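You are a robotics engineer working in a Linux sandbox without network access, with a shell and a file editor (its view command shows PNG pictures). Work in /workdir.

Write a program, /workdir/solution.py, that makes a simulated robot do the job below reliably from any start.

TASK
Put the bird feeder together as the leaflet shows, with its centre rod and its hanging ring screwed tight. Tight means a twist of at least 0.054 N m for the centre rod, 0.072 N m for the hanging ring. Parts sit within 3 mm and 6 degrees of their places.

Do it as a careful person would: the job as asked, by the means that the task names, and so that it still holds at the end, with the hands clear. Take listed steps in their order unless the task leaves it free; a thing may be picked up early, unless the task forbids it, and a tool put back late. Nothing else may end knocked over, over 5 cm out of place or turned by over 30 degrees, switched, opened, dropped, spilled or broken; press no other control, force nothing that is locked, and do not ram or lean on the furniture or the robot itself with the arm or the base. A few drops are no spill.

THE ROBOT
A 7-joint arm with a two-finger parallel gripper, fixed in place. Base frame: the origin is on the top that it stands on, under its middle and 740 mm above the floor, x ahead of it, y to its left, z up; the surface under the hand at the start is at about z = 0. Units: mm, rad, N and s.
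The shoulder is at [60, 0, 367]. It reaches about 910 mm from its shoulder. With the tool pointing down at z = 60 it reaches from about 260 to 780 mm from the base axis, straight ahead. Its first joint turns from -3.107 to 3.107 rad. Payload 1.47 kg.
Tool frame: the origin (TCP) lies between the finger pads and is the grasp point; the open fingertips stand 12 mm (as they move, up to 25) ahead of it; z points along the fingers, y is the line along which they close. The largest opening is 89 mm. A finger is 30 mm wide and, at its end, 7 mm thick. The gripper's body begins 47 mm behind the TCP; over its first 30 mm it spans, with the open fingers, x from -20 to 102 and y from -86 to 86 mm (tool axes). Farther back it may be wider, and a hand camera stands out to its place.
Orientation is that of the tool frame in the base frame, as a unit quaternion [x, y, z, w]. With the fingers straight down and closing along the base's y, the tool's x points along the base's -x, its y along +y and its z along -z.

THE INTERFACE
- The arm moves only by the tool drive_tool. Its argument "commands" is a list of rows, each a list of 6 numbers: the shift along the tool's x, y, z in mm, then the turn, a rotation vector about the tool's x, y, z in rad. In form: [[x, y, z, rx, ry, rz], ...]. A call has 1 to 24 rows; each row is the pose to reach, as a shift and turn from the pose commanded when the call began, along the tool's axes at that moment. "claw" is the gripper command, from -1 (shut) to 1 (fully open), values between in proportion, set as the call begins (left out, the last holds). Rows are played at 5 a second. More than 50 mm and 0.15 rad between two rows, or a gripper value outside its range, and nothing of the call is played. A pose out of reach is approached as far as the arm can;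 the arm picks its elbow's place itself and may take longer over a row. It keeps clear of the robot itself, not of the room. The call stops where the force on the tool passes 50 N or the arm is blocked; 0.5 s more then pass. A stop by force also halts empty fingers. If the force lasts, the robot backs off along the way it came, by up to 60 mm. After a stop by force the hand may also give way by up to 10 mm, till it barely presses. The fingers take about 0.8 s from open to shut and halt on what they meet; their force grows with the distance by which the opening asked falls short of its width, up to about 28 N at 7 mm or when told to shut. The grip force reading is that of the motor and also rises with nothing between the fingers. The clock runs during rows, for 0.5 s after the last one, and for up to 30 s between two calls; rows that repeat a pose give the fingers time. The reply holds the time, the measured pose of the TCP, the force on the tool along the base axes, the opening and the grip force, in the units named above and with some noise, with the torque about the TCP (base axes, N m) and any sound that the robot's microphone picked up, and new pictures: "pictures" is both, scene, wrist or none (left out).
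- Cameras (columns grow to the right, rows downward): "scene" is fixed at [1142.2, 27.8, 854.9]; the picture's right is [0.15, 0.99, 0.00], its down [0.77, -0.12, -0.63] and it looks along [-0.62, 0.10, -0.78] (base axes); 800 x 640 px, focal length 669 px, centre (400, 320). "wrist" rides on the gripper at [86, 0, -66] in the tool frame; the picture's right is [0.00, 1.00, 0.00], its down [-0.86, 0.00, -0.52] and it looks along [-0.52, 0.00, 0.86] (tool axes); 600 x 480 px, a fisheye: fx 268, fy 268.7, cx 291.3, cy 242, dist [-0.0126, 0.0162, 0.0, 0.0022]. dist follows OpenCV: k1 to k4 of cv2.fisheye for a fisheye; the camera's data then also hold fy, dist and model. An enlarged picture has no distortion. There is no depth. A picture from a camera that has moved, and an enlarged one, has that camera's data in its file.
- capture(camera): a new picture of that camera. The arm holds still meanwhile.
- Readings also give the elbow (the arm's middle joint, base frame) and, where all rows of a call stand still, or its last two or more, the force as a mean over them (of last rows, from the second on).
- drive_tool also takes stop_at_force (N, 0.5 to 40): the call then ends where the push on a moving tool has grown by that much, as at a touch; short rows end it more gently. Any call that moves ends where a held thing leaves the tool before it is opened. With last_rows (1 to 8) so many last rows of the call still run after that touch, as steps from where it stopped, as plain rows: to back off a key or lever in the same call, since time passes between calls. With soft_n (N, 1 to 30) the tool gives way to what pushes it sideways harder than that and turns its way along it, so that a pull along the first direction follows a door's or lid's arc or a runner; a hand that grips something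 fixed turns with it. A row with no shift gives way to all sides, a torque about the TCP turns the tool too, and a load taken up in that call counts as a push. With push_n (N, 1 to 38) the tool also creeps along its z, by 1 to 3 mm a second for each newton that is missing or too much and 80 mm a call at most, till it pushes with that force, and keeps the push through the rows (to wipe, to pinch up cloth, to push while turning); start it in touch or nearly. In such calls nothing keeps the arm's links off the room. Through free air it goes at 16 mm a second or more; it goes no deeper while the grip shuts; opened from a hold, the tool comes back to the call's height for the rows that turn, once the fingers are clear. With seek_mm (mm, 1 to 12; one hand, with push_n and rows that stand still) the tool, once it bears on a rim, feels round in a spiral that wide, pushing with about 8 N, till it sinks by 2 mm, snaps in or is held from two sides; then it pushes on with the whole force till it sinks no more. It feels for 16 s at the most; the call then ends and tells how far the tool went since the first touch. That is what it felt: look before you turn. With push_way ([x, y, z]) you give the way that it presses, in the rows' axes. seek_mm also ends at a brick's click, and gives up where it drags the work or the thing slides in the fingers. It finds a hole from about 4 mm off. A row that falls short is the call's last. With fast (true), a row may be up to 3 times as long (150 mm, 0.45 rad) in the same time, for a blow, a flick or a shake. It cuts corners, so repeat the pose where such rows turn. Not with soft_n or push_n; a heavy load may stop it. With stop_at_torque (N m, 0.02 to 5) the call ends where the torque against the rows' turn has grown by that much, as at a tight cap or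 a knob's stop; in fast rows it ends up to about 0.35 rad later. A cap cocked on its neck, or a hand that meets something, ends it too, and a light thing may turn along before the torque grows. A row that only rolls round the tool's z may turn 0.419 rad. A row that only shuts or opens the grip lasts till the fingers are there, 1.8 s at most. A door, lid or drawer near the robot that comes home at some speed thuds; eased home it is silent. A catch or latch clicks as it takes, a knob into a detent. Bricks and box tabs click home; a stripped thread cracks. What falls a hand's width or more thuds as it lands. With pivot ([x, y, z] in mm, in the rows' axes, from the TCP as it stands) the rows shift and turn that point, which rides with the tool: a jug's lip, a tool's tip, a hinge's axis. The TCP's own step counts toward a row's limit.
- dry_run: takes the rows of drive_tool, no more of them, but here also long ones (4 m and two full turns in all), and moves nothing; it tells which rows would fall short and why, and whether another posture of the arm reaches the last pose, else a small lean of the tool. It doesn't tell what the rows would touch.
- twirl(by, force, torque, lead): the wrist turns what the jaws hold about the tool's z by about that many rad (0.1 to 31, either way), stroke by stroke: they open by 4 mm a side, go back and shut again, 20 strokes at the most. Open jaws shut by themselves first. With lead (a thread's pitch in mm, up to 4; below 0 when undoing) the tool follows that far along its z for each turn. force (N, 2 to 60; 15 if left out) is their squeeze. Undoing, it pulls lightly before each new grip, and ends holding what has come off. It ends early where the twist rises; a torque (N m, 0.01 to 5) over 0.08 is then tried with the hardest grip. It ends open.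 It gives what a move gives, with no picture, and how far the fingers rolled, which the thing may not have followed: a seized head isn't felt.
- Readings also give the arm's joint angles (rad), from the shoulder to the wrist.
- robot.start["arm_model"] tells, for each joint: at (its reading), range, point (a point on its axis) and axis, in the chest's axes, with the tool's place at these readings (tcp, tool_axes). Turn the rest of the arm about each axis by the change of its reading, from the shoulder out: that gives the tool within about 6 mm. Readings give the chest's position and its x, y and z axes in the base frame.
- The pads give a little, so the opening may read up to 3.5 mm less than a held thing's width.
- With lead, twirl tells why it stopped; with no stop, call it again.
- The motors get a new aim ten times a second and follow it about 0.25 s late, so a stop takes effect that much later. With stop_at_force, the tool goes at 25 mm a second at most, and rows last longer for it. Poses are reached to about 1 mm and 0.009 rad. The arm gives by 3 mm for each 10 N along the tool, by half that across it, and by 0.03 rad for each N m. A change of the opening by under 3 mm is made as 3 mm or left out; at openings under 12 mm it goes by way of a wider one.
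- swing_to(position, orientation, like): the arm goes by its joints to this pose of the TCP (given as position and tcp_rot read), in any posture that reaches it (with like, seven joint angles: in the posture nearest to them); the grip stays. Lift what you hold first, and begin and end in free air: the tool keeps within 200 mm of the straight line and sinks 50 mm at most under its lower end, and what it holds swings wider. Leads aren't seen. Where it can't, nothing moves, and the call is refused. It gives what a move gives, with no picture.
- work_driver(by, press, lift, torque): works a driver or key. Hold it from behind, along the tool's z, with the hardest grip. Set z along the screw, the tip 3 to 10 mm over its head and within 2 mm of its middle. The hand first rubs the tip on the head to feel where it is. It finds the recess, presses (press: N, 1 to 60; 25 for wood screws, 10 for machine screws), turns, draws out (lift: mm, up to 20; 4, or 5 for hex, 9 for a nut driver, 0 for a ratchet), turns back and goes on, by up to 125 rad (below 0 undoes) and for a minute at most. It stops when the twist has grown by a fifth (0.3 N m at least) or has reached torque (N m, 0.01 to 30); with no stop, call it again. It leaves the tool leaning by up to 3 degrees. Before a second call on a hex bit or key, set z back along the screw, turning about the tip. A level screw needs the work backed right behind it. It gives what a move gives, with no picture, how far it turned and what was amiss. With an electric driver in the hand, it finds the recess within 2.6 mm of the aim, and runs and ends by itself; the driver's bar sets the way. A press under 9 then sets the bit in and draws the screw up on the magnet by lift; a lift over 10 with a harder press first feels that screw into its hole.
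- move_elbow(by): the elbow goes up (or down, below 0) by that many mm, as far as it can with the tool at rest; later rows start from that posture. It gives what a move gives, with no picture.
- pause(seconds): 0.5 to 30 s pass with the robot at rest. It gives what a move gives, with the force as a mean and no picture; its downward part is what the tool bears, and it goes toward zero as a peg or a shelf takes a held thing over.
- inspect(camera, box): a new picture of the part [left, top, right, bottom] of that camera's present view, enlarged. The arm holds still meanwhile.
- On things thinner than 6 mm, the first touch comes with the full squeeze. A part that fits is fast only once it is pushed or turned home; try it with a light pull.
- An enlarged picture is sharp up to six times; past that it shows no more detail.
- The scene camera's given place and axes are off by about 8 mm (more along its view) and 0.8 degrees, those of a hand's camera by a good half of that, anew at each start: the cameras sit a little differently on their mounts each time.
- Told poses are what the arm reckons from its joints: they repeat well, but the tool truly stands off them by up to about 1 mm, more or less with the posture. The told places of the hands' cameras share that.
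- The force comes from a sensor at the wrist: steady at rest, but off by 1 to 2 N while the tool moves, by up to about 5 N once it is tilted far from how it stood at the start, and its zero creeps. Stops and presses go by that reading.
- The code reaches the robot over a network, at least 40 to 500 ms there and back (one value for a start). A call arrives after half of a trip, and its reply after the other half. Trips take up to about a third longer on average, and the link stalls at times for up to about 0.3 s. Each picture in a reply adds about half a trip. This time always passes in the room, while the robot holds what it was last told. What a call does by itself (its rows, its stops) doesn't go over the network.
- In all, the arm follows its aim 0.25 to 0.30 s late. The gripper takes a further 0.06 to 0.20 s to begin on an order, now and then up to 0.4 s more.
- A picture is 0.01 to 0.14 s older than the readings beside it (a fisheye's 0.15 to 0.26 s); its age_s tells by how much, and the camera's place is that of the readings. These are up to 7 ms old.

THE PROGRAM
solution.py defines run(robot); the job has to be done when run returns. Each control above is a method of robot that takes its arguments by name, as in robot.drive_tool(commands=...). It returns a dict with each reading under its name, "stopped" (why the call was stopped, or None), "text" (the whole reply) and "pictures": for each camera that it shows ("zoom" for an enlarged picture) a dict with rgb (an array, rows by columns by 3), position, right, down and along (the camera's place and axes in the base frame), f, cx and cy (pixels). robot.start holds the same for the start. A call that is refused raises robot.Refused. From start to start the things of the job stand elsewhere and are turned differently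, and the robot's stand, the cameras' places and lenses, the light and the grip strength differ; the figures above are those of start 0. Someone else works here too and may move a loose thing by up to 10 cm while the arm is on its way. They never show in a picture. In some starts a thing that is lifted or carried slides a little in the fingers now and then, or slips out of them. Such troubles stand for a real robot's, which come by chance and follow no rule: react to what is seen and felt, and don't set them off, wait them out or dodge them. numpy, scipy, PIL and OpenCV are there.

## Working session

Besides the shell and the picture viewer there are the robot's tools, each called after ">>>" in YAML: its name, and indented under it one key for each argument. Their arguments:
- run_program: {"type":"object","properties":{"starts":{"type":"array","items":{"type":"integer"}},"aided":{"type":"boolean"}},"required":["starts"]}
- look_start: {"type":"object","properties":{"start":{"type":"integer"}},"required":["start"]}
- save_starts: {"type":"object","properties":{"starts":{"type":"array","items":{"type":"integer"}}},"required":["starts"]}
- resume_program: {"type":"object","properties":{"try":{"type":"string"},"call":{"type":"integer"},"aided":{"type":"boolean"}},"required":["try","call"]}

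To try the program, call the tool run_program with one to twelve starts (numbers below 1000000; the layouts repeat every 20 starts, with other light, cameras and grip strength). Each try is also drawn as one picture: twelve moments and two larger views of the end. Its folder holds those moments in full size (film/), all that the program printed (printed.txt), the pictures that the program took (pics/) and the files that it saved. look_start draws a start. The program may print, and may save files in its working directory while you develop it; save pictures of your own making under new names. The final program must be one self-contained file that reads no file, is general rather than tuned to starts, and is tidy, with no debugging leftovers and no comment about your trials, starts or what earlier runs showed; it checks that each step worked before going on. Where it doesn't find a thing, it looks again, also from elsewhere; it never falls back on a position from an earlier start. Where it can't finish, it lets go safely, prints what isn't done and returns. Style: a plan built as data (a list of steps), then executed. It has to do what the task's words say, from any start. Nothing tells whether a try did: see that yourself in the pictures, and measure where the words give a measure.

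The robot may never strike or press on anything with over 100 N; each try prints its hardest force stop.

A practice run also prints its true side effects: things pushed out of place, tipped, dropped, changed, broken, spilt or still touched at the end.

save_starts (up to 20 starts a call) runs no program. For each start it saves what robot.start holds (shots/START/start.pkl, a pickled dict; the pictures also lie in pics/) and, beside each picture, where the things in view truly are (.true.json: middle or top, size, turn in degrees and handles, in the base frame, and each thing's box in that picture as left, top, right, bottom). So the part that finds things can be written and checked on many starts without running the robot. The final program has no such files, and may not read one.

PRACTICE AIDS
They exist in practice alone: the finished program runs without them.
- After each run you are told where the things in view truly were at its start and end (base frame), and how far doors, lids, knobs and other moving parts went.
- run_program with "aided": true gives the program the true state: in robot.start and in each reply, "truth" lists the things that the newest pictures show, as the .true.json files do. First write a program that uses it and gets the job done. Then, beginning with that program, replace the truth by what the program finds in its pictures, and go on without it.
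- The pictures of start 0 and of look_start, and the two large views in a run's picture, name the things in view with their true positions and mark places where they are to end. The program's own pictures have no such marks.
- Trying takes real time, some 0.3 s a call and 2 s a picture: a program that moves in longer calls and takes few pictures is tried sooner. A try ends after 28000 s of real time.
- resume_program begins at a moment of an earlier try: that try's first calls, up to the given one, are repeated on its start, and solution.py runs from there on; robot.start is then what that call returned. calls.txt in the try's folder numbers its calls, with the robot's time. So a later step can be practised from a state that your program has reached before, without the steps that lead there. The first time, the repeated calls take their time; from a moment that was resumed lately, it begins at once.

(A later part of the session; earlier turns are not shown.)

>>> run_program:
  starts: [96,136,137,120,121,124,125,128,130,131,134,139]

```text
start 96: the program ran to its end; ended at 1161 s after 561 calls; force stops 0; side effects: none; picture: runs/028_start96/film.png
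truly, at the start (base frame, mm): feeder base middle [505.0, 18.0, 13.0], turned 151.0 degrees; seed cone middle [730.0, -27.0, 21.0], turned 135.0 degrees; grooved post middle [431.0, 255.0, 54.0], turned 135.0 degrees; clear pane middle [160.0, 221.0, 44.0], turned 135.0 degrees; perch middle [258.0, 124.0, 25.0], turned 135.0 degrees; grooved post middle [397.0, 289.0, 54.0], turned 135.0 degrees; clear pane middle [194.0, 255.0, 44.0], turned 135.0 degrees; perch middle [194.0, 112.0, 21.0], turned -33.0 degrees; grooved post middle [363.0, 323.0, 54.0], turned 135.0 degrees; clear pane middle [227.0, 288.0, 44.0], turned 135.0 degrees; perch middle [325.0, 190.0, 25.0], turned 135.0 degrees; grooved post middle [329.0, 356.0, 54.0], turned 135.0 degrees; clear pane middle [260.0, 321.0, 44.0], turned 135.0 degrees; perch middle [358.0, 224.0, 25.0], turned 135.0 degrees; top frame middle [821.0, -123.0, 16.0], turned 135.0 degrees; copper roof middle [646.0, -155.0, 24.0], turned 135.0 degrees
truly, at the end (base frame, mm): feeder base middle [505.0, 18.0, 13.0], turned 151.0 degrees; grooved post middle [560.0, 34.0, 58.0], turned 61.0 degrees; clear pane middle [541.0, -1.0, 66.0], turned -119.0 degrees; perch middle [578.0, -22.0, 29.0], turned 62.0 degrees; grooved post middle [451.0, 2.0, 58.0], turned 61.0 degrees; perch middle [433.0, 57.0, 29.0], turned 62.0 degrees; clear pane middle [486.0, -17.0, 66.0], turned -28.0 degrees; perch middle [466.0, -55.0, 29.0], turned -28.0 degrees; grooved post middle [521.0, -36.0, 58.0], turned 61.0 degrees; perch middle [544.0, 91.0, 29.0], turned 151.0 degrees; copper roof middle [506.0, 17.0, 136.0], turned 147.0 degrees; rain washer middle [506.0, 17.0, 159.0], turned -80.0 degrees; hanging ring middle [505.0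, 18.0, 185.0], turned 4.0 degrees; feeder leaflet middle [327.0, -186.0, 133.0], turned 140.0 degrees; roof tray middle [717.0, -140.0, 6.0], turned 135.0 degrees
== survey call 26 real 341
== rod 1 call 98 real 752
== cone call 124 real 911
== post 1 call 145 real 1017
== post 2 call 166 real 1129
== post 3 call 186 real 1236
== post 4 call 207 real 1360
== pane 1 call 233 real 1526
== pane 2 call 257 real 1682
== pane 3 call 281 real 1856
== pane 4 call 304 real 1996
== perch 1 call 326 real 2080
== perch 2 call 348 real 2171
== perch 3 call 370 real 2259
== perch 4 call 396 real 2359
== frame call 419 real 2462
== roof call 444 real 2548
== washer call 465 real 2623
== ring call 552 real 3218
review []
calls 561 pictures 133 real 3240 s cpu 259 s MB 362

start 136: the program ran to its end; ended at 1204 s after 595 calls; force stops 0; side effects: none; picture: runs/028_start136/film.png
truly, at the start (base frame, mm): feeder base middle [505.0, 17.0, 13.0], turned 151.0 degrees; seed cone middle [730.0, -27.0, 21.0], turned 135.0 degrees; grooved post middle [431.0, 255.0, 54.0], turned 135.0 degrees; clear pane middle [161.0, 221.0, 44.0], turned 135.0 degrees; perch middle [258.0, 124.0, 25.0], turned 135.0 degrees; grooved post middle [397.0, 288.0, 54.0], turned 135.0 degrees; clear pane middle [194.0, 255.0, 44.0], turned 135.0 degrees; perch middle [194.0, 112.0, 21.0], turned -33.0 degrees; grooved post middle [363.0, 322.0, 54.0], turned 135.0 degrees; clear pane middle [227.0, 288.0, 44.0], turned 135.0 degrees; perch middle [325.0, 190.0, 25.0], turned 135.0 degrees; grooved post middle [330.0, 356.0, 54.0], turned 135.0 degrees; clear pane middle [260.0, 321.0, 44.0], turned 135.0 degrees; perch middle [358.0, 223.0, 25.0], turned 135.0 degrees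; top frame middle [821.0, -123.0, 16.0], turned 135.0 degrees; copper roof middle [646.0, -155.0, 24.0], turned 135.0 degrees
truly, at the end (base frame, mm): feeder base middle [508.0, 16.0, 13.0], turned 151.0 degrees; grooved post middle [563.0, 32.0, 58.0], turned 61.0 degrees; perch middle [581.0, -24.0, 29.0], turned 61.0 degrees; grooved post middle [454.0, 0.0, 58.0], turned 61.0 degrees; clear pane middle [474.0, 35.0, 66.0], turned 61.0 degrees; perch middle [436.0, 56.0, 29.0], turned 61.0 degrees; grooved post middle [493.0, 70.0, 58.0], turned 61.0 degrees; perch middle [469.0, -57.0, 29.0], turned -29.0 degrees; clear pane middle [528.0, 51.0, 66.0], turned -29.0 degrees; perch middle [549.0, 89.0, 29.0], turned 151.0 degrees; top frame middle [509.0, 16.0, 112.0], turned 61.0 degrees; copper roof middle [509.0, 16.0, 136.0], turned 147.0 degrees; rain washer middle [509.0, 16.0, 159.0], turned -74.0 degrees; hanging ring middle [509.0, 16.0, 185.0], turned 91.0 degrees; feeder leaflet middle [327.0, -186.0, 133.0], turned 140.0 degrees; pane tray middle [292.0, 253.0, 15.0], turned 135.0 degrees
== survey call 26 real 261
== rod 1 call 98 real 634
== cone call 124 real 798
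== post 1 call 145 real 911
== post 2 call 166 real 1025
== post 3 call 186 real 1134
== post 4 call 207 real 1255
== pane 1 call 232 real 1437
pane 2: the part slipped out of the fingers
== pane 2 call 271 real 1686
== pane 3 call 295 real 1855
== pane 4 call 318 real 2022
== perch 1 call 341 real 2112
== perch 2 call 373 real 2261
== perch 3 call 397 real 2360
== perch 4 call 429 real 2492
== frame call 452 real 2591
== roof call 477 real 2705
== washer call 498 real 2783
== ring call 586 real 3400
review []
calls 595 pictures 140 real 3421 s cpu 254 s MB 355

start 137: the program ran to its end; ended at 1163 s after 579 calls; force stops 0; side effects: none; picture: runs/028_start137/film.png
truly, at the start (base frame, mm): feeder base middle [515.0, 15.0, 13.0], turned -44.0 degrees; seed cone middle [716.0, -44.0, 21.0], turned 135.0 degrees; grooved post middle [435.0, 257.0, 54.0], turned 135.0 degrees; clear pane middle [165.0, 222.0, 44.0], turned 135.0 degrees; perch middle [263.0, 125.0, 25.0], turned 135.0 degrees; grooved post middle [401.0, 291.0, 54.0], turned 135.0 degrees; clear pane middle [198.0, 255.0, 44.0], turned 135.0 degrees; perch middle [296.0, 159.0, 25.0], turned 135.0 degrees; grooved post middle [367.0, 325.0, 54.0], turned 135.0 degrees; clear pane middle [231.0, 289.0, 44.0], turned 135.0 degrees; perch middle [329.0, 192.0, 25.0], turned 135.0 degrees; grooved post middle [333.0, 358.0, 54.0], turned 135.0 degrees; clear pane middle [264.0, 322.0, 44.0], turned 135.0 degrees; perch middle [415.0, 328.0, 25.0], turned 134.0 degrees; top frame middle [805.0, -141.0, 16.0], turned 135.0 degrees; copper roof middle [631.0, -171.0, 24.0], turned 135.0 degrees
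truly, at the end (base frame, mm): feeder base middle [518.0, 14.0, 13.0], turned -46.0 degrees; grooved post middle [519.0, 71.0, 58.0], turned 133.0 degrees; clear pane middle [547.0, 41.0, 66.0], turned 134.0 degrees; perch middle [578.0, 71.0, 29.0], turned 134.0 degrees; grooved post middle [517.0, -43.0, 58.0], turned 44.0 degrees; perch middle [458.0, -43.0, 29.0], turned -46.0 degrees; clear pane middle [546.0, -15.0, 66.0], turned 43.0 degrees; perch middle [575.0, -46.0, 29.0], turned 44.0 degrees; grooved post middle [574.0, 13.0, 58.0], turned 134.0 degrees; clear pane middle [490.0, 43.0, 66.0], turned 44.0 degrees; perch middle [460.0, 74.0, 29.0], turned -136.0 degrees; top frame middle [518.0, 14.0, 112.0], turned -136.0 degrees; copper roof middle [518.0, 14.0, 136.0], turned 147.0 degrees; rain washer middle [518.0, 14.0, 159.0], turned 179.0 degrees; hanging ring middle [518.0, 14.0, 185.0], turned 92.0 degrees; pane tray middle [295.0, 255.0, 15.0], turned 135.0 degrees
== survey call 26 real 309
== rod 1 call 99 real 693
== cone call 126 real 865
== post 1 call 146 real 963
== post 2 call 167 real 1064
== post 3 call 191 real 1185
== post 4 call 212 real 1300
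== pane 1 call 237 real 1472
== pane 2 call 261 real 1646
== pane 3 call 285 real 1815
== pane 4 call 310 real 1980
perch 1: the part is not where it was seen
== perch 1 call 344 real 2103
== perch 2 call 366 real 2192
== perch 3 call 389 real 2287
== perch 4 call 412 real 2385
== frame call 435 real 2480
== roof call 460 real 2577
== washer call 481 real 2644
== ring call 570 real 3310
review []
calls 579 pictures 136 real 3331 s cpu 249 s MB 359

start 120: the program ran to its end; ended at 841 s after 411 calls; force stops 0; side effects: none; picture: runs/028_start120/film.png
truly, at the start (base frame, mm): feeder base middle [503.0, 42.0, 13.0], turned 139.0 degrees; seed cone middle [729.0, -30.0, 21.0], turned 133.0 degrees; grooved post middle [431.0, 255.0, 54.0], turned 135.0 degrees; clear pane middle [160.0, 221.0, 44.0], turned 135.0 degrees; perch middle [258.0, 124.0, 25.0], turned 135.0 degrees; grooved post middle [397.0, 289.0, 54.0], turned 135.0 degrees; clear pane middle [194.0, 255.0, 44.0], turned 135.0 degrees; perch middle [291.0, 157.0, 25.0], turned 135.0 degrees; grooved post middle [363.0, 323.0, 54.0], turned 135.0 degrees; clear pane middle [227.0, 288.0, 44.0], turned 135.0 degrees; perch middle [325.0, 190.0, 25.0], turned 135.0 degrees; grooved post middle [329.0, 356.0, 54.0], turned 135.0 degrees; clear pane middle [260.0, 321.0, 44.0], turned 135.0 degrees; perch middle [358.0, 224.0, 25.0], turned 135.0 degrees; top frame middle [815.0, -130.0, 16.0], turned 133.0 degrees; copper roof middle [640.0, -154.0, 24.0], turned 133.0 degrees
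truly, at the end (base frame, mm): feeder base middle [503.0, 41.0, 13.0], turned 139.0 degrees; grooved post middle [499.0, 98.0, 58.0], turned 139.0 degrees; clear pane middle [530.0, 72.0, 66.0], turned 139.0 degrees; perch middle [258.0, 124.0, 25.0], turned 135.0 degrees; grooved post middle [507.0, -15.0, 58.0], turned 48.0 degrees; clear pane middle [476.0, 12.0, 66.0], turned -42.0 degrees; perch middle [441.0, 96.0, 29.0], turned -131.0 degrees; grooved post middle [560.0, 45.0, 58.0], turned 139.0 degrees; clear pane middle [534.0, 15.0, 66.0], turned 49.0 degrees; perch middle [565.0, -14.0, 29.0], turned 49.0 degrees; grooved post middle [446.0, 38.0, 58.0], turned 139.0 degrees; clear pane middle [473.0, 68.0, 66.0], turned 48.0 degrees; perch middle [358.0, 224.0, 25.0], turned 135.0 degrees; top frame middle [815.0, -130.0, 16.0], turned 133.0 degrees; copper roof middle [640.0, -154.0, 24.0], turned 133.0 degrees; rain washer middle [756.0, -217.0, 8.0], turned 133.0 degrees
== survey call 26 real 471
== rod 1 call 101 real 868
cone: the part is not where it was seen
== cone call 138 real 1085
post 1: the part is not where it was seen
== post 1 call 170 real 1261
== post 2 call 191 real 1372
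== post 3 call 215 real 1492
== post 4 call 237 real 1607
== pane 1 call 272 real 1808
== pane 2 call 295 real 1973
== pane 3 call 319 real 2115
== pane 4 call 343 real 2258
perch 1: no grip is in reach
perch 1: no grip is in reach
== perch 1 call 375 real 2400
perch 2: no grip is in reach
== perch 2 call 410 real 2542
perch 3: no grip is in reach
perch 3: no grip is in reach
perch 3: no grip is in reach
perch 3: no grip is in reach
perch 3: no grip is in reach
perch 3: no grip is in reach
perch 3: no grip is in reach
perch 3: no grip is in reach
perch 3: no grip is in reach
perch 3: no grip is in reach
perch 3: no grip is in reach
perch 3: no grip is in reach
perch 3: no grip is in reach
perch 3: no grip is in reach
perch 3: no grip is in reach
perch 3: no grip is in reach
perch 3: no grip is in reach
perch 3: no grip is in reach
perch 3: no grip is in reach
perch 3: no grip is in reach
perch 3: no grip is in reach
perch 3: no grip is in reach
perch 3: no grip is in reach
perch 3: no grip is in reach
Traceback (most recent call last):
  File "solution.py", line 2232, in run
    (dev_main if 'dev_main' in globals() else _run)(_Robot(robot))
    ~~~~~~~~~~~~~~~~~~~~~~~~~~~~~~~~~~~~~~~~~~~~~~~^^^^^^^^^^^^^^^
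  File "solution.py", line 2256, in dev_main
    job.fit(step); _save(job, step.name)
    ~~~~~~~^^^^^^
  File "solution.py", line 2160, in fit
    raise Trouble(f"the {name} could not be fitted")
<run_path>.Trouble: the perch 3 could not be fitted
calls 410 pictures 103 real 2653 s cpu 337 s MB 344

start 121: the program ran to its end; ended at 1686 s after 725 calls; force stops 0; side effects: none; picture: runs/028_start121/film.png
truly, at the start (base frame, mm): feeder base middle [578.0, 41.0, 13.0], turned 134.0 degrees; seed cone middle [786.0, -44.0, 21.0], turned 135.0 degrees; grooved post middle [502.0, 255.0, 54.0], turned 135.0 degrees; clear pane middle [231.0, 221.0, 44.0], turned 135.0 degrees; perch middle [329.0, 124.0, 25.0], turned 135.0 degrees; grooved post middle [468.0, 289.0, 54.0], turned 135.0 degrees; clear pane middle [264.0, 255.0, 44.0], turned 135.0 degrees; perch middle [362.0, 157.0, 25.0], turned 135.0 degrees; grooved post middle [404.0, 293.0, 18.0], turned 135.0 degrees; clear pane middle [298.0, 288.0, 44.0], turned 135.0 degrees; perch middle [448.0, 367.0, 13.0], turned -51.0 degrees; grooved post middle [400.0, 356.0, 54.0], turned 135.0 degrees; clear pane middle [331.0, 321.0, 44.0], turned 135.0 degrees; perch middle [428.0, 224.0, 25.0], turned 135.0 degrees; top frame middle [876.0, -141.0, 16.0], turned 135.0 degrees; copper roof middle [701.0, -171.0, 24.0], turned 135.0 degrees
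truly, at the end (base frame, mm): feeder base middle [580.0, 42.0, 13.0], turned 132.0 degrees; grooved post middle [583.0, 99.0, 58.0], turned 133.0 degrees; clear pane middle [610.0, 69.0, 66.0], turned -48.0 degrees; perch middle [642.0, 98.0, 29.0], turned 132.0 degrees; perch middle [519.0, -13.0, 29.0], turned -48.0 degrees; grooved post middle [523.0, 45.0, 58.0], turned 132.0 degrees; clear pane middle [553.0, 72.0, 66.0], turned 42.0 degrees; perch middle [525.0, 104.0, 29.0], turned -138.0 degrees; top frame middle [580.0, 42.0, 112.0], turned -138.0 degrees; copper roof middle [580.0, 42.0, 136.0], turned 144.0 degrees; rain washer middle [580.0, 42.0, 159.0], turned 178.0 degrees; hanging ring middle [580.0, 43.0, 185.0], turned 162.0 degrees; pane tray middle [362.0, 253.0, 15.0], turned 135.0 degrees; feeder leaflet middle [413.0, -201.0, 133.0], turned 130.0 degrees
== survey call 26 real 446
== rod 1 call 99 real 876
== cone call 126 real 1064
== post 1 call 147 real 1178
== post 2 call 168 real 1298
post 3: no grip is in reach
== post 3 call 205 real 1540
== post 4 call 259 real 1866
== pane 1 call 284 real 1997
== pane 2 call 308 real 2142
== pane 3 call 332 real 2278
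== pane 4 call 357 real 2422
== perch 1 call 383 real 2518
perch 2: the part is not where it was seen
== perch 2 call 494 real 2960
== perch 3 call 517 real 3040
== perch 4 call 541 real 3116
== frame call 564 real 3212
== roof call 587 real 3287
== washer call 608 real 3356
ring: the fingers did not close on the part
ring: the part is not where it was seen
== ring call 715 real 4028
review []
calls 724 pictures 175 real 4051 s cpu 431 s MB 365

start 124: the program ran to its end; ended at 1229 s after 565 calls; force stops 0; side effects: none; picture: runs/028_start124/film.png
truly, at the start (base frame, mm): feeder base middle [550.0, 34.0, 13.0], turned 132.0 degrees; seed cone middle [716.0, -44.0, 21.0], turned 135.0 degrees; grooved post middle [431.0, 255.0, 54.0], turned 135.0 degrees; clear pane middle [160.0, 221.0, 44.0], turned 135.0 degrees; perch middle [258.0, 124.0, 25.0], turned 135.0 degrees; grooved post middle [397.0, 289.0, 54.0], turned 135.0 degrees; clear pane middle [194.0, 255.0, 44.0], turned 135.0 degrees; perch middle [291.0, 157.0, 25.0], turned 135.0 degrees; grooved post middle [363.0, 323.0, 54.0], turned 135.0 degrees; clear pane middle [227.0, 288.0, 44.0], turned 135.0 degrees; perch middle [237.0, 69.0, 21.0], turned -39.0 degrees; grooved post middle [329.0, 356.0, 54.0], turned 135.0 degrees; clear pane middle [260.0, 321.0, 44.0], turned 135.0 degrees; perch middle [358.0, 224.0, 25.0], turned 135.0 degrees; top frame middle [805.0, -141.0, 16.0], turned 135.0 degrees; copper roof middle [631.0, -171.0, 24.0], turned 135.0 degrees
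truly, at the end (base frame, mm): feeder base middle [550.0, 34.0, 13.0], turned 132.0 degrees; seed cone middle [550.0, 34.0, 25.0], turned -167.0 degrees; grooved post middle [553.0, 90.0, 58.0], turned 132.0 degrees; clear pane middle [580.0, 60.0, 66.0], turned 132.0 degrees; perch middle [611.0, 89.0, 29.0], turned 132.0 degrees; perch middle [488.0, -22.0, 29.0], turned -48.0 degrees; grooved post middle [493.0, 37.0, 58.0], turned 131.0 degrees; perch middle [605.0, -28.0, 29.0], turned -138.0 degrees; grooved post middle [606.0, 31.0, 58.0], turned 132.0 degrees; clear pane middle [523.0, 63.0, 66.0], turned 42.0 degrees; perch middle [494.0, 96.0, 29.0], turned -138.0 degrees; top frame middle [549.0, 34.0, 112.0], turned 132.0 degrees; copper roof middle [549.0, 34.0, 136.0], turned 147.0 degrees; rain washer middle [549.0, 34.0, 159.0], turned 92.0 degrees; hanging ring middle [550.0, 34.0, 185.0], turned 150.0 degrees; pane tray middle [292.0, 254.0, 15.0], turned 135.0 degrees
== survey call 26 real 267
== rod 1 call 98 real 661
== cone call 124 real 820
== post 1 call 145 real 935
== post 2 call 166 real 1053
== post 3 call 189 real 1182
== post 4 call 210 real 1305
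== pane 1 call 234 real 1479
== pane 2 call 258 real 1644
== pane 3 call 282 real 1830
== pane 4 call 306 real 2004
== perch 1 call 329 real 2095
== perch 2 call 352 real 2205
== perch 3 call 375 real 2306
== perch 4 call 397 real 2408
== frame call 420 real 2525
== roof call 445 real 2633
== washer call 466 real 2716
== ring call 556 real 3355
review []
calls 565 pictures 133 real 3378 s cpu 246 s MB 381

start 125: the program ran to its end; ended at 1372 s after 637 calls; force stops 0; side effects: none; picture: runs/028_start125/film.png
truly, at the start (base frame, mm): feeder base middle [426.0, 63.0, 13.0], turned 38.0 degrees; seed cone middle [382.0, -157.0, 21.0], turned 46.0 degrees; grooved post middle [679.0, 134.0, 54.0], turned 45.0 degrees; clear pane middle [646.0, 405.0, 44.0], turned 45.0 degrees; perch middle [569.0, 434.0, 5.0], turned -124.0 degrees; grooved post middle [713.0, 168.0, 54.0], turned 45.0 degrees; clear pane middle [679.0, 372.0, 44.0], turned 45.0 degrees; perch middle [581.0, 274.0, 25.0], turned 45.0 degrees; grooved post middle [747.0, 202.0, 54.0], turned 45.0 degrees; clear pane middle [712.0, 339.0, 44.0], turned 45.0 degrees; perch middle [614.0, 241.0, 25.0], turned 45.0 degrees; grooved post middle [781.0, 236.0, 54.0], turned 45.0 degrees; clear pane middle [745.0, 305.0, 44.0], turned 45.0 degrees; perch middle [648.0, 208.0, 25.0], turned 45.0 degrees; top frame middle [287.0, -249.0, 16.0], turned 46.0 degrees; copper roof middle [254.0, -75.0, 24.0], turned 46.0 degrees
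truly, at the end (base frame, mm): feeder base middle [425.0, 62.0, 13.0], turned 38.0 degrees; grooved post middle [432.0, 119.0, 58.0], turned 38.0 degrees; clear pane middle [457.0, 87.0, 66.0], turned -53.0 degrees; perch middle [491.0, 113.0, 29.0], turned 128.0 degrees; grooved post middle [418.0, 6.0, 58.0], turned 38.0 degrees; perch middle [360.0, 11.0, 29.0], turned -52.0 degrees; grooved post middle [369.0, 69.0, 58.0], turned 38.0 degrees; clear pane middle [450.0, 30.0, 66.0], turned 38.0 degrees; perch middle [476.0, -3.0, 29.0], turned 38.0 degrees; grooved post middle [481.0, 55.0, 58.0], turned 128.0 degrees; clear pane middle [401.0, 94.0, 66.0], turned 38.0 degrees; perch middle [375.0, 128.0, 29.0], turned 38.0 degrees; top frame middle [426.0, 62.0, 112.0], turned 128.0 degrees; copper roof middle [426.0, 62.0, 136.0], turned 74.0 degrees; rain washer middle [426.0, 62.0, 159.0], turned 121.0 degrees; hanging ring middle [425.0, 62.0, 185.0], turned -93.0 degrees
== survey call 26 real 268
== rod 1 call 100 real 675
== cone call 126 real 848
== post 1 call 147 real 967
== post 2 call 167 real 1078
== post 3 call 188 real 1190
== post 4 call 210 real 1312
== pane 1 call 258 real 1671
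== pane 2 call 280 real 1826
== pane 3 call 303 real 2007
== pane 4 call 327 real 2161
== perch 1 call 349 real 2257
== perch 2 call 371 real 2355
== perch 3 call 391 real 2450
== perch 4 call 461 real 2706
== frame call 484 real 2795
== roof call 508 real 2893
== washer call 531 real 2976
== ring call 628 real 3623
review []
calls 637 pictures 155 real 3644 s cpu 295 s MB 370

start 128: the program ran to its end; ended at 1826 s after 622 calls; force stops 0; side effects: none; picture: runs/028_start128/film.png
truly, at the start (base frame, mm): feeder base middle [553.0, 12.0, 13.0], turned 134.0 degrees; seed cone middle [787.0, -32.0, 21.0], turned 137.0 degrees; grooved post middle [502.0, 255.0, 54.0], turned 135.0 degrees; clear pane middle [231.0, 221.0, 44.0], turned 135.0 degrees; perch middle [329.0, 124.0, 25.0], turned 135.0 degrees; grooved post middle [468.0, 289.0, 54.0], turned 135.0 degrees; clear pane middle [264.0, 255.0, 44.0], turned 135.0 degrees; perch middle [362.0, 157.0, 25.0], turned 135.0 degrees; grooved post middle [434.0, 323.0, 54.0], turned 135.0 degrees; clear pane middle [298.0, 288.0, 44.0], turned 135.0 degrees; perch middle [224.0, 104.0, 5.0], turned 131.0 degrees; grooved post middle [400.0, 356.0, 54.0], turned 135.0 degrees; clear pane middle [331.0, 321.0, 44.0], turned 135.0 degrees; perch middle [428.0, 224.0, 25.0], turned 135.0 degrees; top frame middle [881.0, -125.0, 16.0], turned 137.0 degrees; copper roof middle [708.0, -162.0, 24.0], turned 137.0 degrees
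truly, at the end (base frame, mm): feeder base middle [555.0, 11.0, 13.0], turned 132.0 degrees; seed cone middle [555.0, 11.0, 25.0], turned -10.0 degrees; grooved post middle [557.0, 68.0, 58.0], turned 132.0 degrees; clear pane middle [584.0, 39.0, 66.0], turned -48.0 degrees; perch middle [611.0, -50.0, 29.0], turned 42.0 degrees; grooved post middle [552.0, -45.0, 58.0], turned 42.0 degrees; clear pane middle [526.0, -16.0, 66.0], turned -48.0 degrees; perch middle [493.0, -44.0, 29.0], turned -48.0 degrees; grooved post middle [498.0, 14.0, 58.0], turned 133.0 degrees; clear pane middle [582.0, -19.0, 66.0], turned 42.0 degrees; perch middle [224.0, 104.0, 5.0], turned 131.0 degrees; grooved post middle [611.0, 9.0, 58.0], turned 133.0 degrees; clear pane middle [528.0, 41.0, 66.0], turned 43.0 degrees; perch middle [499.0, 72.0, 29.0], turned -138.0 degrees; top frame middle [881.0, -125.0, 16.0], turned 137.0 degrees; copper roof middle [708.0, -162.0, 24.0], turned 137.0 degrees
== survey call 26 real 438
== rod 1 call 101 real 850
== cone call 127 real 1021
== post 1 call 149 real 1129
== post 2 call 170 real 1244
== post 3 call 196 real 1380
== post 4 call 217 real 1495
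== pane 1 call 242 real 1647
== pane 2 call 266 real 1811
== pane 3 call 290 real 1941
== pane 4 call 315 real 2111
== perch 1 call 338 real 2201
perch 2: no grip is in reach
== perch 2 call 370 real 2371
perch 3: no grip is in reach
== perch 3 call 403 real 2570
perch 4: no grip is in reach
perch 4: no grip is in reach
perch 4: no grip is in reach
perch 4: no grip is in reach
perch 4: no grip is in reach
perch 4: no grip is in reach
perch 4: no grip is in reach
perch 4: no grip is in reach
perch 4: no grip is in reach
perch 4: no grip is in reach
perch 4: no grip is in reach
perch 4: no grip is in reach
perch 4: no grip is in reach
perch 4: no grip is in reach
perch 4: no grip is in reach
perch 4: no grip is in reach
perch 4: no grip is in reach
perch 4: no grip is in reach
perch 4: no grip is in reach
perch 4: no grip is in reach
perch 4: no grip is in reach
perch 4: no grip is in reach
perch 4: no grip is in reach
perch 4: no grip is in reach
Traceback (most recent call last):
  File "solution.py", line 2232, in run
    (dev_main if 'dev_main' in globals() else _run)(_Robot(robot))
    ~~~~~~~~~~~~~~~~~~~~~~~~~~~~~~~~~~~~~~~~~~~~~~~^^^^^^^^^^^^^^^
  File "solution.py", line 2256, in dev_main
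    job.fit(step); _save(job, step.name)
    ~~~~~~~^^^^^^
  File "solution.py", line 2160, in fit
    raise Trouble(f"the {name} could not be fitted")
<run_path>.Trouble: the perch 4 could not be fitted
calls 620 pictures 174 real 4221 s cpu 1133 s MB 394

start 130: the program ran to its end; ended at 1281 s after 617 calls; force stops 0; side effects: none; picture: runs/028_start130/film.png
truly, at the start (base frame, mm): feeder base middle [558.0, 88.0, 13.0], turned 130.0 degrees; seed cone middle [800.0, 39.0, 21.0], turned 134.0 degrees; grooved post middle [500.0, 326.0, 54.0], turned 134.0 degrees; clear pane middle [228.0, 298.0, 44.0], turned 134.0 degrees; perch middle [324.0, 198.0, 25.0], turned 134.0 degrees; grooved post middle [466.0, 361.0, 54.0], turned 134.0 degrees; clear pane middle [262.0, 330.0, 44.0], turned 134.0 degrees; perch middle [358.0, 231.0, 25.0], turned 134.0 degrees; grooved post middle [433.0, 395.0, 54.0], turned 134.0 degrees; clear pane middle [296.0, 363.0, 44.0], turned 134.0 degrees; perch middle [392.0, 264.0, 25.0], turned 134.0 degrees; grooved post middle [400.0, 430.0, 54.0], turned 134.0 degrees; clear pane middle [330.0, 396.0, 44.0], turned 134.0 degrees; perch middle [449.0, 435.0, 25.0], turned -40.0 degrees; top frame middle [888.0, -59.0, 16.0], turned 134.0 degrees; copper roof middle [713.0, -87.0, 24.0], turned 134.0 degrees
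truly, at the end (base frame, mm): feeder base middle [557.0, 90.0, 13.0], turned 128.0 degrees; grooved post middle [564.0, 147.0, 58.0], turned 128.0 degrees; clear pane middle [589.0, 116.0, 66.0], turned -52.0 degrees; perch middle [622.0, 142.0, 29.0], turned 128.0 degrees; grooved post middle [551.0, 34.0, 58.0], turned 128.0 degrees; perch middle [493.0, 39.0, 29.0], turned -52.0 degrees; grooved post middle [501.0, 97.0, 58.0], turned 128.0 degrees; clear pane middle [582.0, 59.0, 66.0], turned 38.0 degrees; perch middle [609.0, 25.0, 29.0], turned 38.0 degrees; grooved post middle [614.0, 84.0, 58.0], turned 128.0 degrees; clear pane middle [533.0, 122.0, 66.0], turned 39.0 degrees; perch middle [507.0, 155.0, 29.0], turned 38.0 degrees; copper roof middle [558.0, 91.0, 136.0], turned 155.0 degrees; rain washer middle [558.0, 91.0, 159.0], turned -157.0 degrees; hanging ring middle [557.0, 90.0, 185.0], turned 158.0 degrees; pane tray middle [360.0, 328.0, 15.0], turned 134.0 degrees
== survey call 26 real 484
== rod 1 call 103 real 915
== cone call 129 real 1089
== post 1 call 149 real 1189
== post 2 call 170 real 1303
post 3: the part does not go in
== post 3 call 229 real 1627
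== post 4 call 250 real 1746
== pane 1 call 275 real 1900
== pane 2 call 300 real 2033
== pane 3 call 324 real 2189
== pane 4 call 350 real 2334
perch 1: the part is not where it was seen
== perch 1 call 382 real 2451
== perch 2 call 404 real 2538
== perch 3 call 431 real 2633
== perch 4 call 452 real 2708
== frame call 475 real 2804
== roof call 499 real 2904
== washer call 520 real 2967
== ring call 608 real 3527
review []
calls 617 pictures 139 real 3548 s cpu 328 s MB 347

start 131: the program ran to its end; ended at 1387 s after 654 calls; force stops 0; side effects: none; picture: runs/028_start131/film.png
truly, at the start (base frame, mm): feeder base middle [558.0, 57.0, 13.0], turned 132.0 degrees; seed cone middle [716.0, -44.0, 21.0], turned 135.0 degrees; grooved post middle [431.0, 255.0, 54.0], turned 135.0 degrees; clear pane middle [160.0, 221.0, 44.0], turned 135.0 degrees; perch middle [258.0, 124.0, 25.0], turned 135.0 degrees; grooved post middle [397.0, 289.0, 54.0], turned 135.0 degrees; clear pane middle [194.0, 255.0, 44.0], turned 135.0 degrees; perch middle [181.0, 140.0, 21.0], turned 137.0 degrees; grooved post middle [363.0, 323.0, 54.0], turned 135.0 degrees; clear pane middle [227.0, 288.0, 44.0], turned 135.0 degrees; perch middle [325.0, 190.0, 25.0], turned 135.0 degrees; grooved post middle [329.0, 356.0, 54.0], turned 135.0 degrees; clear pane middle [260.0, 321.0, 44.0], turned 135.0 degrees; perch middle [358.0, 224.0, 25.0], turned 135.0 degrees; top frame middle [805.0, -141.0, 16.0], turned 135.0 degrees; copper roof middle [631.0, -171.0, 24.0], turned 135.0 degrees
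truly, at the end (base frame, mm): feeder base middle [560.0, 57.0, 13.0], turned 131.0 degrees; grooved post middle [564.0, 114.0, 58.0], turned 131.0 degrees; clear pane middle [590.0, 83.0, 66.0], turned 131.0 degrees; perch middle [623.0, 111.0, 29.0], turned 131.0 degrees; grooved post middle [556.0, 1.0, 58.0], turned 130.0 degrees; perch middle [497.0, 3.0, 29.0], turned -49.0 degrees; clear pane middle [586.0, 27.0, 66.0], turned 40.0 degrees; perch middle [614.0, -5.0, 29.0], turned 41.0 degrees; grooved post middle [616.0, 53.0, 58.0], turned 131.0 degrees; clear pane middle [534.0, 88.0, 66.0], turned 40.0 degrees; perch middle [506.0, 120.0, 29.0], turned -139.0 degrees; top frame middle [560.0, 58.0, 112.0], turned 130.0 degrees; copper roof middle [560.0, 58.0, 136.0], turned 149.0 degrees; rain washer middle [560.0, 58.0, 159.0], turned -102.0 degrees; hanging ring middle [560.0, 58.0, 185.0], turned 88.0 degrees; pane tray middle [291.0, 253.0, 15.0], turned 135.0 degrees
== survey call 26 real 456
rod 1: nothing bears the part in its place
== rod 1 call 117 real 970
== cone call 144 real 1143
== post 1 call 165 real 1251
== post 2 call 186 real 1373
== post 3 call 208 real 1490
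== post 4 call 230 real 1603
== pane 1 call 254 real 1775
== pane 2 call 278 real 1916
== pane 3 call 302 real 2057
== pane 4 call 331 real 2235
== perch 1 call 354 real 2318
== perch 2 call 420 real 2563
== perch 3 call 445 real 2654
== perch 4 call 467 real 2732
== frame call 490 real 2820
roof: the fingers did not close on the part
roof: the part is not where it was seen
== roof call 533 real 2944
== washer call 554 real 3010
== ring call 644 real 3622
review []
calls 653 pictures 152 real 3642 s cpu 326 s MB 373

start 134: the program ran to its end; ended at 1295 s after 645 calls; force stops 0; side effects: none; picture: runs/028_start134/film.png
truly, at the start (base frame, mm): feeder base middle [546.0, 98.0, 13.0], turned 135.0 degrees; seed cone middle [802.0, 43.0, 21.0], turned 127.0 degrees; grooved post middle [502.0, 325.0, 54.0], turned 135.0 degrees; clear pane middle [231.0, 292.0, 44.0], turned 135.0 degrees; perch middle [311.0, 280.0, 25.0], turned -137.0 degrees; grooved post middle [468.0, 359.0, 54.0], turned 135.0 degrees; clear pane middle [264.0, 325.0, 44.0], turned 135.0 degrees; perch middle [276.0, 182.0, 21.0], turned 126.0 degrees; grooved post middle [434.0, 393.0, 54.0], turned 135.0 degrees; clear pane middle [298.0, 359.0, 44.0], turned 135.0 degrees; perch middle [484.0, 400.0, 25.0], turned 137.0 degrees; grooved post middle [400.0, 427.0, 54.0], turned 135.0 degrees; clear pane middle [331.0, 392.0, 44.0], turned 135.0 degrees; perch middle [428.0, 294.0, 25.0], turned 135.0 degrees; top frame middle [877.0, -65.0, 16.0], turned 127.0 degrees; copper roof middle [700.0, -72.0, 24.0], turned 127.0 degrees
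truly, at the end (base frame, mm): feeder base middle [546.0, 98.0, 13.0], turned 135.0 degrees; grooved post middle [546.0, 154.0, 58.0], turned 135.0 degrees; clear pane middle [574.0, 126.0, 66.0], turned -45.0 degrees; perch middle [605.0, 156.0, 29.0], turned 135.0 degrees; grooved post middle [546.0, 41.0, 58.0], turned 135.0 degrees; perch middle [488.0, 39.0, 29.0], turned -45.0 degrees; clear pane middle [575.0, 70.0, 66.0], turned 45.0 degrees; perch middle [605.0, 39.0, 29.0], turned 46.0 degrees; grooved post middle [603.0, 98.0, 58.0], turned 135.0 degrees; clear pane middle [518.0, 126.0, 66.0], turned 45.0 degrees; perch middle [488.0, 157.0, 29.0], turned -135.0 degrees; top frame middle [546.0, 98.0, 112.0], turned 45.0 degrees; copper roof middle [547.0, 98.0, 136.0], turned 148.0 degrees; rain washer middle [547.0, 98.0, 159.0], turned 143.0 degrees; hanging ring middle [546.0, 98.0, 185.0], turned 166.0 degrees; pane tray middle [362.0, 324.0, 15.0], turned 135.0 degrees
== survey call 26 real 327
== rod 1 call 96 real 694
== cone call 122 real 885
== post 1 call 142 real 984
== post 2 call 163 real 1094
== post 3 call 186 real 1217
== post 4 call 207 real 1331
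== pane 1 call 232 real 1483
== pane 2 call 256 real 1642
== pane 3 call 280 real 1817
== pane 4 call 306 real 1984
== perch 1 call 333 real 2096
perch 2: the fingers did not close on the part
perch 2: the part is not where it was seen
== perch 2 call 383 real 2323
== perch 3 call 406 real 2411
== perch 4 call 429 real 2491
frame: the part does not go in
== frame call 501 real 2851
== roof call 526 real 2930
== washer call 547 real 2992
== ring call 635 real 3551
review []
calls 644 pictures 146 real 3573 s cpu 299 s MB 351

start 139: the program ran to its end; ended at 1145 s after 584 calls; force stops 0; side effects: none; picture: runs/028_start139/film.png
truly, at the start (base frame, mm): feeder base middle [583.0, 9.0, 13.0], turned -138.0 degrees; seed cone middle [786.0, -44.0, 21.0], turned 135.0 degrees; grooved post middle [502.0, 255.0, 54.0], turned 135.0 degrees; clear pane middle [231.0, 221.0, 44.0], turned 135.0 degrees; perch middle [329.0, 124.0, 25.0], turned 135.0 degrees; grooved post middle [468.0, 289.0, 54.0], turned 135.0 degrees; clear pane middle [264.0, 255.0, 44.0], turned 135.0 degrees; perch middle [362.0, 157.0, 25.0], turned 135.0 degrees; grooved post middle [434.0, 323.0, 54.0], turned 135.0 degrees; clear pane middle [298.0, 288.0, 44.0], turned 135.0 degrees; perch middle [395.0, 190.0, 25.0], turned 135.0 degrees; grooved post middle [400.0, 356.0, 54.0], turned 135.0 degrees; clear pane middle [331.0, 321.0, 44.0], turned 135.0 degrees; perch middle [428.0, 224.0, 25.0], turned 135.0 degrees; top frame middle [876.0, -141.0, 16.0], turned 135.0 degrees; copper roof middle [701.0, -171.0, 24.0], turned 135.0 degrees
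truly, at the end (base frame, mm): feeder base middle [584.0, 9.0, 13.0], turned -139.0 degrees; grooved post middle [588.0, 65.0, 58.0], turned 131.0 degrees; clear pane middle [615.0, 35.0, 66.0], turned -49.0 degrees; perch middle [647.0, 63.0, 29.0], turned 131.0 degrees; grooved post middle [580.0, -47.0, 58.0], turned 40.0 degrees; perch middle [522.0, -46.0, 29.0], turned -49.0 degrees; clear pane middle [611.0, -21.0, 66.0], turned 41.0 degrees; perch middle [638.0, -54.0, 29.0], turned 41.0 degrees; grooved post middle [641.0, 5.0, 58.0], turned 131.0 degrees; clear pane middle [558.0, 40.0, 66.0], turned 41.0 degrees; perch middle [530.0, 71.0, 29.0], turned -139.0 degrees; top frame middle [585.0, 9.0, 112.0], turned -140.0 degrees; copper roof middle [584.0, 9.0, 136.0], turned 139.0 degrees; rain washer middle [584.0, 9.0, 159.0], turned -163.0 degrees; hanging ring middle [584.0, 9.0, 185.0], turned 167.0 degrees; feeder leaflet middle [389.0, -153.0, 133.0], turned 134.0 degrees
== survey call 26 real 217
== rod 1 call 103 real 611
== cone call 129 real 787
== post 1 call 150 real 890
== post 2 call 171 real 996
== post 3 call 194 real 1106
== post 4 call 222 real 1276
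== pane 1 call 247 real 1436
== pane 2 call 271 real 1612
== pane 3 call 295 real 1783
== pane 4 call 320 real 1930
== perch 1 call 343 real 2026
== perch 2 call 370 real 2137
== perch 3 call 393 real 2229
== perch 4 call 416 real 2318
== frame call 441 real 2437
== roof call 466 real 2537
== washer call 487 real 2604
== ring call 575 real 3157
review []
calls 584 pictures 133 real 3179 s cpu 232 s MB 345
```

```bash
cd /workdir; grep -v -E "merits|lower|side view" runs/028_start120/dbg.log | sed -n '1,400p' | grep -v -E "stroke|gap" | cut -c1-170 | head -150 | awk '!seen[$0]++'
```

```text
#2 p1 recognise 0.81 [510.4   36.     0.    48.89   0.  ] ['0.54', '0.97', '0.67']
#5 p2 base view 0.73 [503.35  39.22  -5.67  48.58   0.39]
#8 p3 base view 0.91 [502.59  43.73  -6.26  48.66   0.43]
#11 p4 base view 0.92 [501.92  45.43  -6.11  48.48   0.43]
#14 p5 base view 0.89 [506.12  44.48  -5.91  48.52   0.26]
#14 p5 calibrated [0.78 0.88 0.94 0.92] [503.66  42.41  -0.2   48.5    0.  ]
#20 p7 relocate rack 0.53 [464.27 288.75   0.08 134.61   0.03]
#20 p7 survey rack [464.27 288.75   0.   134.61   0.  ] lost ['perch 1', 'pane 1', 'post 4', 'post 3', 'post 2', 'post 1', 'rod 1']
#20 p7   loose 0.79 [253.37 122.71   2.23 134.35   5.35] True
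#20 p7   loose 0.80 [253.53 122.81   2.36 134.27   5.22] True
#20 p7   loose 0.38 [273.8  111.97   0.   149.72   0.  ] True
#20 p7   loose 0.54 [272.68 127.    15.3  -37.69 100.77] False
#20 p7   loose 0.38 [240.64  89.57   1.19 138.66  69.08] True
#20 p7   loose 0.39 [248.44  98.34  14.2  147.35  68.93] False
#20 p7 spot perch 1 0.80 [253.53 122.81   2.36 134.27   5.22]
#20 p7   loose 0.72 [153.45 218.34  10.65 134.21   9.54] False
#20 p7   loose 0.41 [283.24 394.28   4.   143.5    0.  ] True
#20 p7   loose 0.41 [537.17 265.17   0.   134.62   0.  ] True
#20 p7   loose 0.22 [283.64 122.05  25.59 -38.56 119.87] True
#20 p7   loose 0.30 [476.76 204.46  11.38 -41.44  99.38] True
#20 p7   loose 0.34 [429.03 152.35   3.96 134.46  90.24] True
#20 p7 spot pane 1 0.43 [153.45 218.34  10.65 134.21   9.54]
#20 p7   loose 0.81 [363.07 323.7    4.    44.48   0.  ] True
#20 p7 spot post 4 0.81 [363.07 323.7    4.    44.48   0.  ]
#20 p7   loose 0.83 [329.16 358.21   4.    44.21   0.  ] True
#20 p7 spot post 3 0.83 [329.16 358.21   4.    44.21   0.  ]
#20 p7   loose 0.85 [396.81 289.6    4.    44.24   0.  ] True
#20 p7 spot post 2 0.85 [396.81 289.6    4.    44.24   0.  ]
#20 p7   loose 0.52 [430.45 257.99   4.    23.15   0.  ] True
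#20 p7   loose 0.24 [ 444.56  254.69   22.69 -134.25  104.81] True
#20 p7   loose 0.31 [ 452.87  228.91   25.21 -142.29   99.22] False
#20 p7   loose 0.22 [392.65 308.18  10.89  38.14  80.  ] False
#20 p7 spot post 1 0.52 [430.45 257.99   4.    23.15   0.  ]
#20 p7   loose 0.79 [294.4  393.77   4.    12.94   0.  ] True
#20 p7   loose 0.27 [556.49 258.28   0.     7.75   0.  ] True
#20 p7   loose 0.43 [ 420.14  316.23  -17.42 -131.81   71.73] True
#20 p7   loose 0.37 [ 511.56  366.82    6.11 -136.61   90.98] True
#20 p7   loose 0.36 [484.9  397.01  14.56  43.5   94.97] True
#20 p7 spot rod 1 0.79 [294.4  393.77   4.    12.94   0.  ]
#26 p9 relocate tray 1.00 [ 714.42 -141.36    0.25  132.41    0.12]
#26 p9 survey tray [ 714.42 -141.36    0.    132.41    0.  ] lost ['ring', 'washer', 'roof', 'frame', 'cone']
#26 p9   loose 0.68 [ 694.55 -272.32    4.    129.65    0.  ] True
#26 p9   loose 0.45 [732.12 -29.81  -1.42  34.65  10.91] True
#26 p9 spot ring 0.68 [ 694.55 -272.32    4.    129.65    0.  ]
#26 p9   loose 0.88 [ 756.54 -216.73    4.     13.83    0.  ] True
#26 p9 spot washer 0.88 [ 756.54 -216.73    4.     13.83    0.  ]
#26 p9   loose 0.86 [ 641.36 -152.4     4.    -11.78    0.  ] True
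#26 p9 spot roof 0.86 [ 641.36 -152.4     4.    -11.78    0.  ]
#26 p9   loose 0.91 [ 817.39 -130.31    4.     42.43    0.  ] True
#26 p9 spot frame 0.91 [ 817.39 -130.31    4.     42.43    0.  ]
#26 p9   loose 0.92 [731.47 -29.07   4.     3.48   0.  ] True
#26 p9 spot cone 0.92 [731.47 -29.07   4.     3.48   0.  ]
#26 p9 !! == survey call 26 real 471
#26 p9 plan rod 1 final grip 0 [294.4  393.77 151.85  57.94]
#30 p10 confirm rod 1 0.89 [-0.51 -0.59 -0.02  0.  ]
#40 p12 follow base 0.90 [-0.23 -0.32 -0.03  0.  ]
#41 p13 load 0.89 [-0.2   0.68  0.06] [-0.09 -0.   -0.06] ['0.84/148', '0.96/104']
#44 p13 start thread 15 [-0.3 -0.3  0.1] [ 0.01 -0.01  0.  ] None
#49 p15 follow base 0.90 [-0.39 -0.1  -0.25  0.1 ]
#49 p15 above rod 1 0.99 [ 0.23 -0.08  0.1 ] 0.97 1.5
#54 p17 follow base 0.91 [ 0.5   0.36 -0.41 -0.05]
#54 p17 above rod 1 0.98 [-0.05 -0.25  0.02] 0.99 1.5
#96 p17 twists [ 90. 100.  70.  60.  40. 100.]
#96 p17 tight with 0.22 mm left
#101 p19 follow base 0.94 [ 0.49 -0.53 -0.2  -0.08]
#101 p19 above rod 1 0.89 [0.21 0.3  0.23] 0.90 1.8
#101 p19 !! == rod 1 call 101 real 868
#101 p19 plan cone final grip 8 [730.91 -19.9   52.31  93.48]
#105 p20 confirm cone 0.04 [-0.44 -0.36  0.    0.  ]
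#105 p20 !! cone: the part is not where it was seen
#111 p22 follow tray 0.93 [-0.94  0.95  1.16 -0.04]
#111 p22 above cone 0.10 [-0.38  0.59  0.19] 0.13 5.4
#111 p22   loose 0.92 [700.41 -28.6    4.    13.85   0.  ] True
#111 p22 spot cone 0.92 [700.41 -28.6    4.    13.85   0.  ]
#111 p22 plan cone final grip 8 [700.22 -37.79  52.31 -91.15]
#115 p23 confirm cone 0.98 [-0.56 -1.22  0.01  0.03]
#119 p23 swing refused [561.8   44.92 292.42   3.79 135.97] [0.08 0.96 0.   0.75 0.02 2.2  0.02]
#125 p25 follow base 0.88 [-0.7  -0.74 -0.82  0.18]
#126 p26 load 0.91 [-0.48  0.4  -0.2 ] [-0.27  0.25 -0.14] ['0.92/293', '0.88/63']
#138 p28 follow base 0.85 [ 0.03  0.95 -0.38 -0.12]
#138 p28 above cone 0.98 [ 0.95 -0.78 -0.08] 0.57 0.2
#138 p28 !! == cone call 138 real 1085
#138 p28 plan post 1 final grip 0 [430.45 257.99 108.99  23.15]
#142 p29 confirm post 1 0.57 [ 0.36 -0.69  0.02 -2.66]
#142 p29 !! post 1: the part is not where it was seen
#148 p31 follow rack 0.53 [0.31 1.   0.21 0.  ]
#148 p31 above post 1 0.27 [ 0.17 -0.17  0.12] 0.27 8.0
#148 p31   loose 0.88 [431.16 256.61   4.    44.3    0.  ] True
#148 p31   loose 0.31 [ 442.99  249.06   21.58 -135.49  103.41] True
#148 p31   loose 0.22 [380.21 326.27  10.11  37.35  85.9 ] True
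#148 p31   loose 0.19 [397.93 306.66  12.65  33.92  98.14] True
#148 p31 spot post 1 0.73 [431.16 256.61   4.    44.3    0.  ]
#148 p31 plan post 1 final grip 0 [431.16 256.61 108.99  44.3 ]
#152 p32 confirm post 1 0.94 [ 0.61 -1.14 -0.02 -0.13]
#161 p34 follow base 0.91 [ 0.17 -0.27 -0.16 -0.06]
#162 p35 load 0.97 [-1.2   1.25  0.02] [ 0.16  0.86 -0.21] ['0.95/284', '0.98/235']
#170 p37 follow base 0.91 [-0.04  0.23 -0.28 -0.02]
#170 p37 above post 1 0.99 [0.42 0.47 0.6 ] 0.98 1.6
#170 p37 !! == post 1 call 170 real 1261
#170 p37 plan post 2 final grip 0 [397.12 290.61 108.99  44.23]
#173 p38 confirm post 2 0.94 [ 0.65 -1.12 -0.01 -0.18]
#182 p40 follow base 0.91 [ 0.32 -0.14 -0.48 -0.12]
#183 p41 load 0.91 [ 1.14 -0.61 -0.33] [0.24 2.65 0.29] ['0.84/271', '0.98/220']
#191 p43 follow base 0.92 [ 0.19  0.32 -0.4   0.02]
#191 p43 above post 2 0.93 [ 0.3  -0.13  0.  ] 0.90 1.4
#191 p43 !! == post 2 call 191 real 1372
#191 p43 plan post 3 final grip 0 [329.48 359.22 108.99  44.2 ]
#196 p44 confirm post 3 0.95 [-0.1  -2.11 -0.02 -0.55]
#206 p46 follow base 0.92 [-0.19 -0.67 -0.33 -0.07]
#207 p47 load 0.97 [-0.4   1.36 -0.01] [-0.19  0.33  0.05] ['0.95/284', '0.99/166']
#215 p49 follow base 0.92 [ 0.46 -0.49 -0.29  0.06]
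#215 p49 above post 3 0.94 [ 0.23  0.35 -0.36] 0.95 1.1
#215 p49 !! == post 3 call 215 real 1492
#215 p49 plan post 4 final grip 0 [363.39 324.71 108.99  44.47]
#218 p50 confirm post 4 0.94 [ 0.27 -1.19 -0.04 -0.13]
#228 p52 follow base 0.90 [-0.41  1.69 -0.32 -0.05]
#229 p53 load 0.98 [-1.41  1.33  0.1 ] [-0.1   1.15 -0.45] ['0.98/286', '0.98/233']
#237 p55 follow base 0.90 [ 0.16 -0.41 -0.26  0.  ]
#237 p55 above post 4 0.99 [0.41 0.48 0.67] 0.98 1.7
#237 p55 !! == post 4 call 237 real 1607
#243 p57 follow rack 0.41 [ 1.21 -0.77  0.95 -0.05]
#249 p59 relocate rack 0.72 [431.14 255.45   0.05 134.51   0.09]
#249 p59 above pane 1 0.06 [-0.17  0.13 -0.08] 0.12 10.0
#249 p59 spot pane 1 0.83 [261.47 323.41   3.53 134.47   0.65]
#249 p59 plan pane 1 final grip 3 [254.97 329.87  91.4  134.41]
#254 p61 follow rack 0.75 [-1.29 -0.36 -0.47  0.13]
#254 p61 above pane 1 0.90 [-0.13 -0.18 -0.14] 0.92 2.4
#262 p63 follow base 0.79 [ 0.08 -1.   -0.31  0.33]
#263 p64 load 0.84 [-0.6   0.94 -0.28] [ 0.03  0.5  -0.1 ] ['0.83/129', '0.84/109']
#272 p66 follow base 0.86 [-0.5   0.24 -0.43 -0.05]
#272 p66 above pane 1 1.00 [ 0.5   0.12 -0.24] 0.94 2.0
#272 p66 !! == pane 1 call 272 real 1808
#272 p66 plan pane 2 final grip 3 [220.53 295.42  91.97 134.64]
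#276 p68 follow rack 0.80 [ 0.47 -0.46 -0.12 -0.09]
#276 p68 above pane 2 0.92 [-0.36 -0.08  0.19] 0.91 3.3
#285 p70 follow base 0.73 [ 1.16  0.18 -1.2   0.08]
#286 p71 load 0.82 [-1.45  1.35  0.1 ] [ 0.2   0.87 -0.27] ['0.97/126', '0.66/109']
#295 p73 follow base 0.77 [-0.92  0.34 -0.97 -0.16]
#295 p73 above pane 2 1.00 [ 0.61  0.08 -0.33] 0.94 2.1
#295 p73 !! == pane 2 call 295 real 1973
#295 p73 plan pane 3 final grip 3 [187.57 262.34  91.97 134.55]
#299 p75 follow rack 0.82 [ 0.25 -0.01 -0.2  -0.05]
#299 p75 above pane 3 0.92 [-0.47 -0.18 -0.01] 0.86 2.8
#309 p77 follow base 0.74 [-0.4  -0.97 -0.77 -0.02]
#310 p78 load 0.83 [-1.11 -2.35 -0.26] [-0.28  0.46  0.23] ['0.94/166', '0.68/119']
#319 p80 follow base 0.62 [-0.13  1.09 -0.69 -0.04]
#319 p80 above pane 3 0.95 [ 0.07 -0.05  0.06] 0.95 2.2
#319 p80 !! == pane 3 call 319 real 2115
#319 p80 plan pane 4 final grip 9 [169.89 213.72  94.47 -45.5 ]
#324 p82 follow rack 0.81 [ 0.73 -1.78 -1.12 -0.1 ]
```

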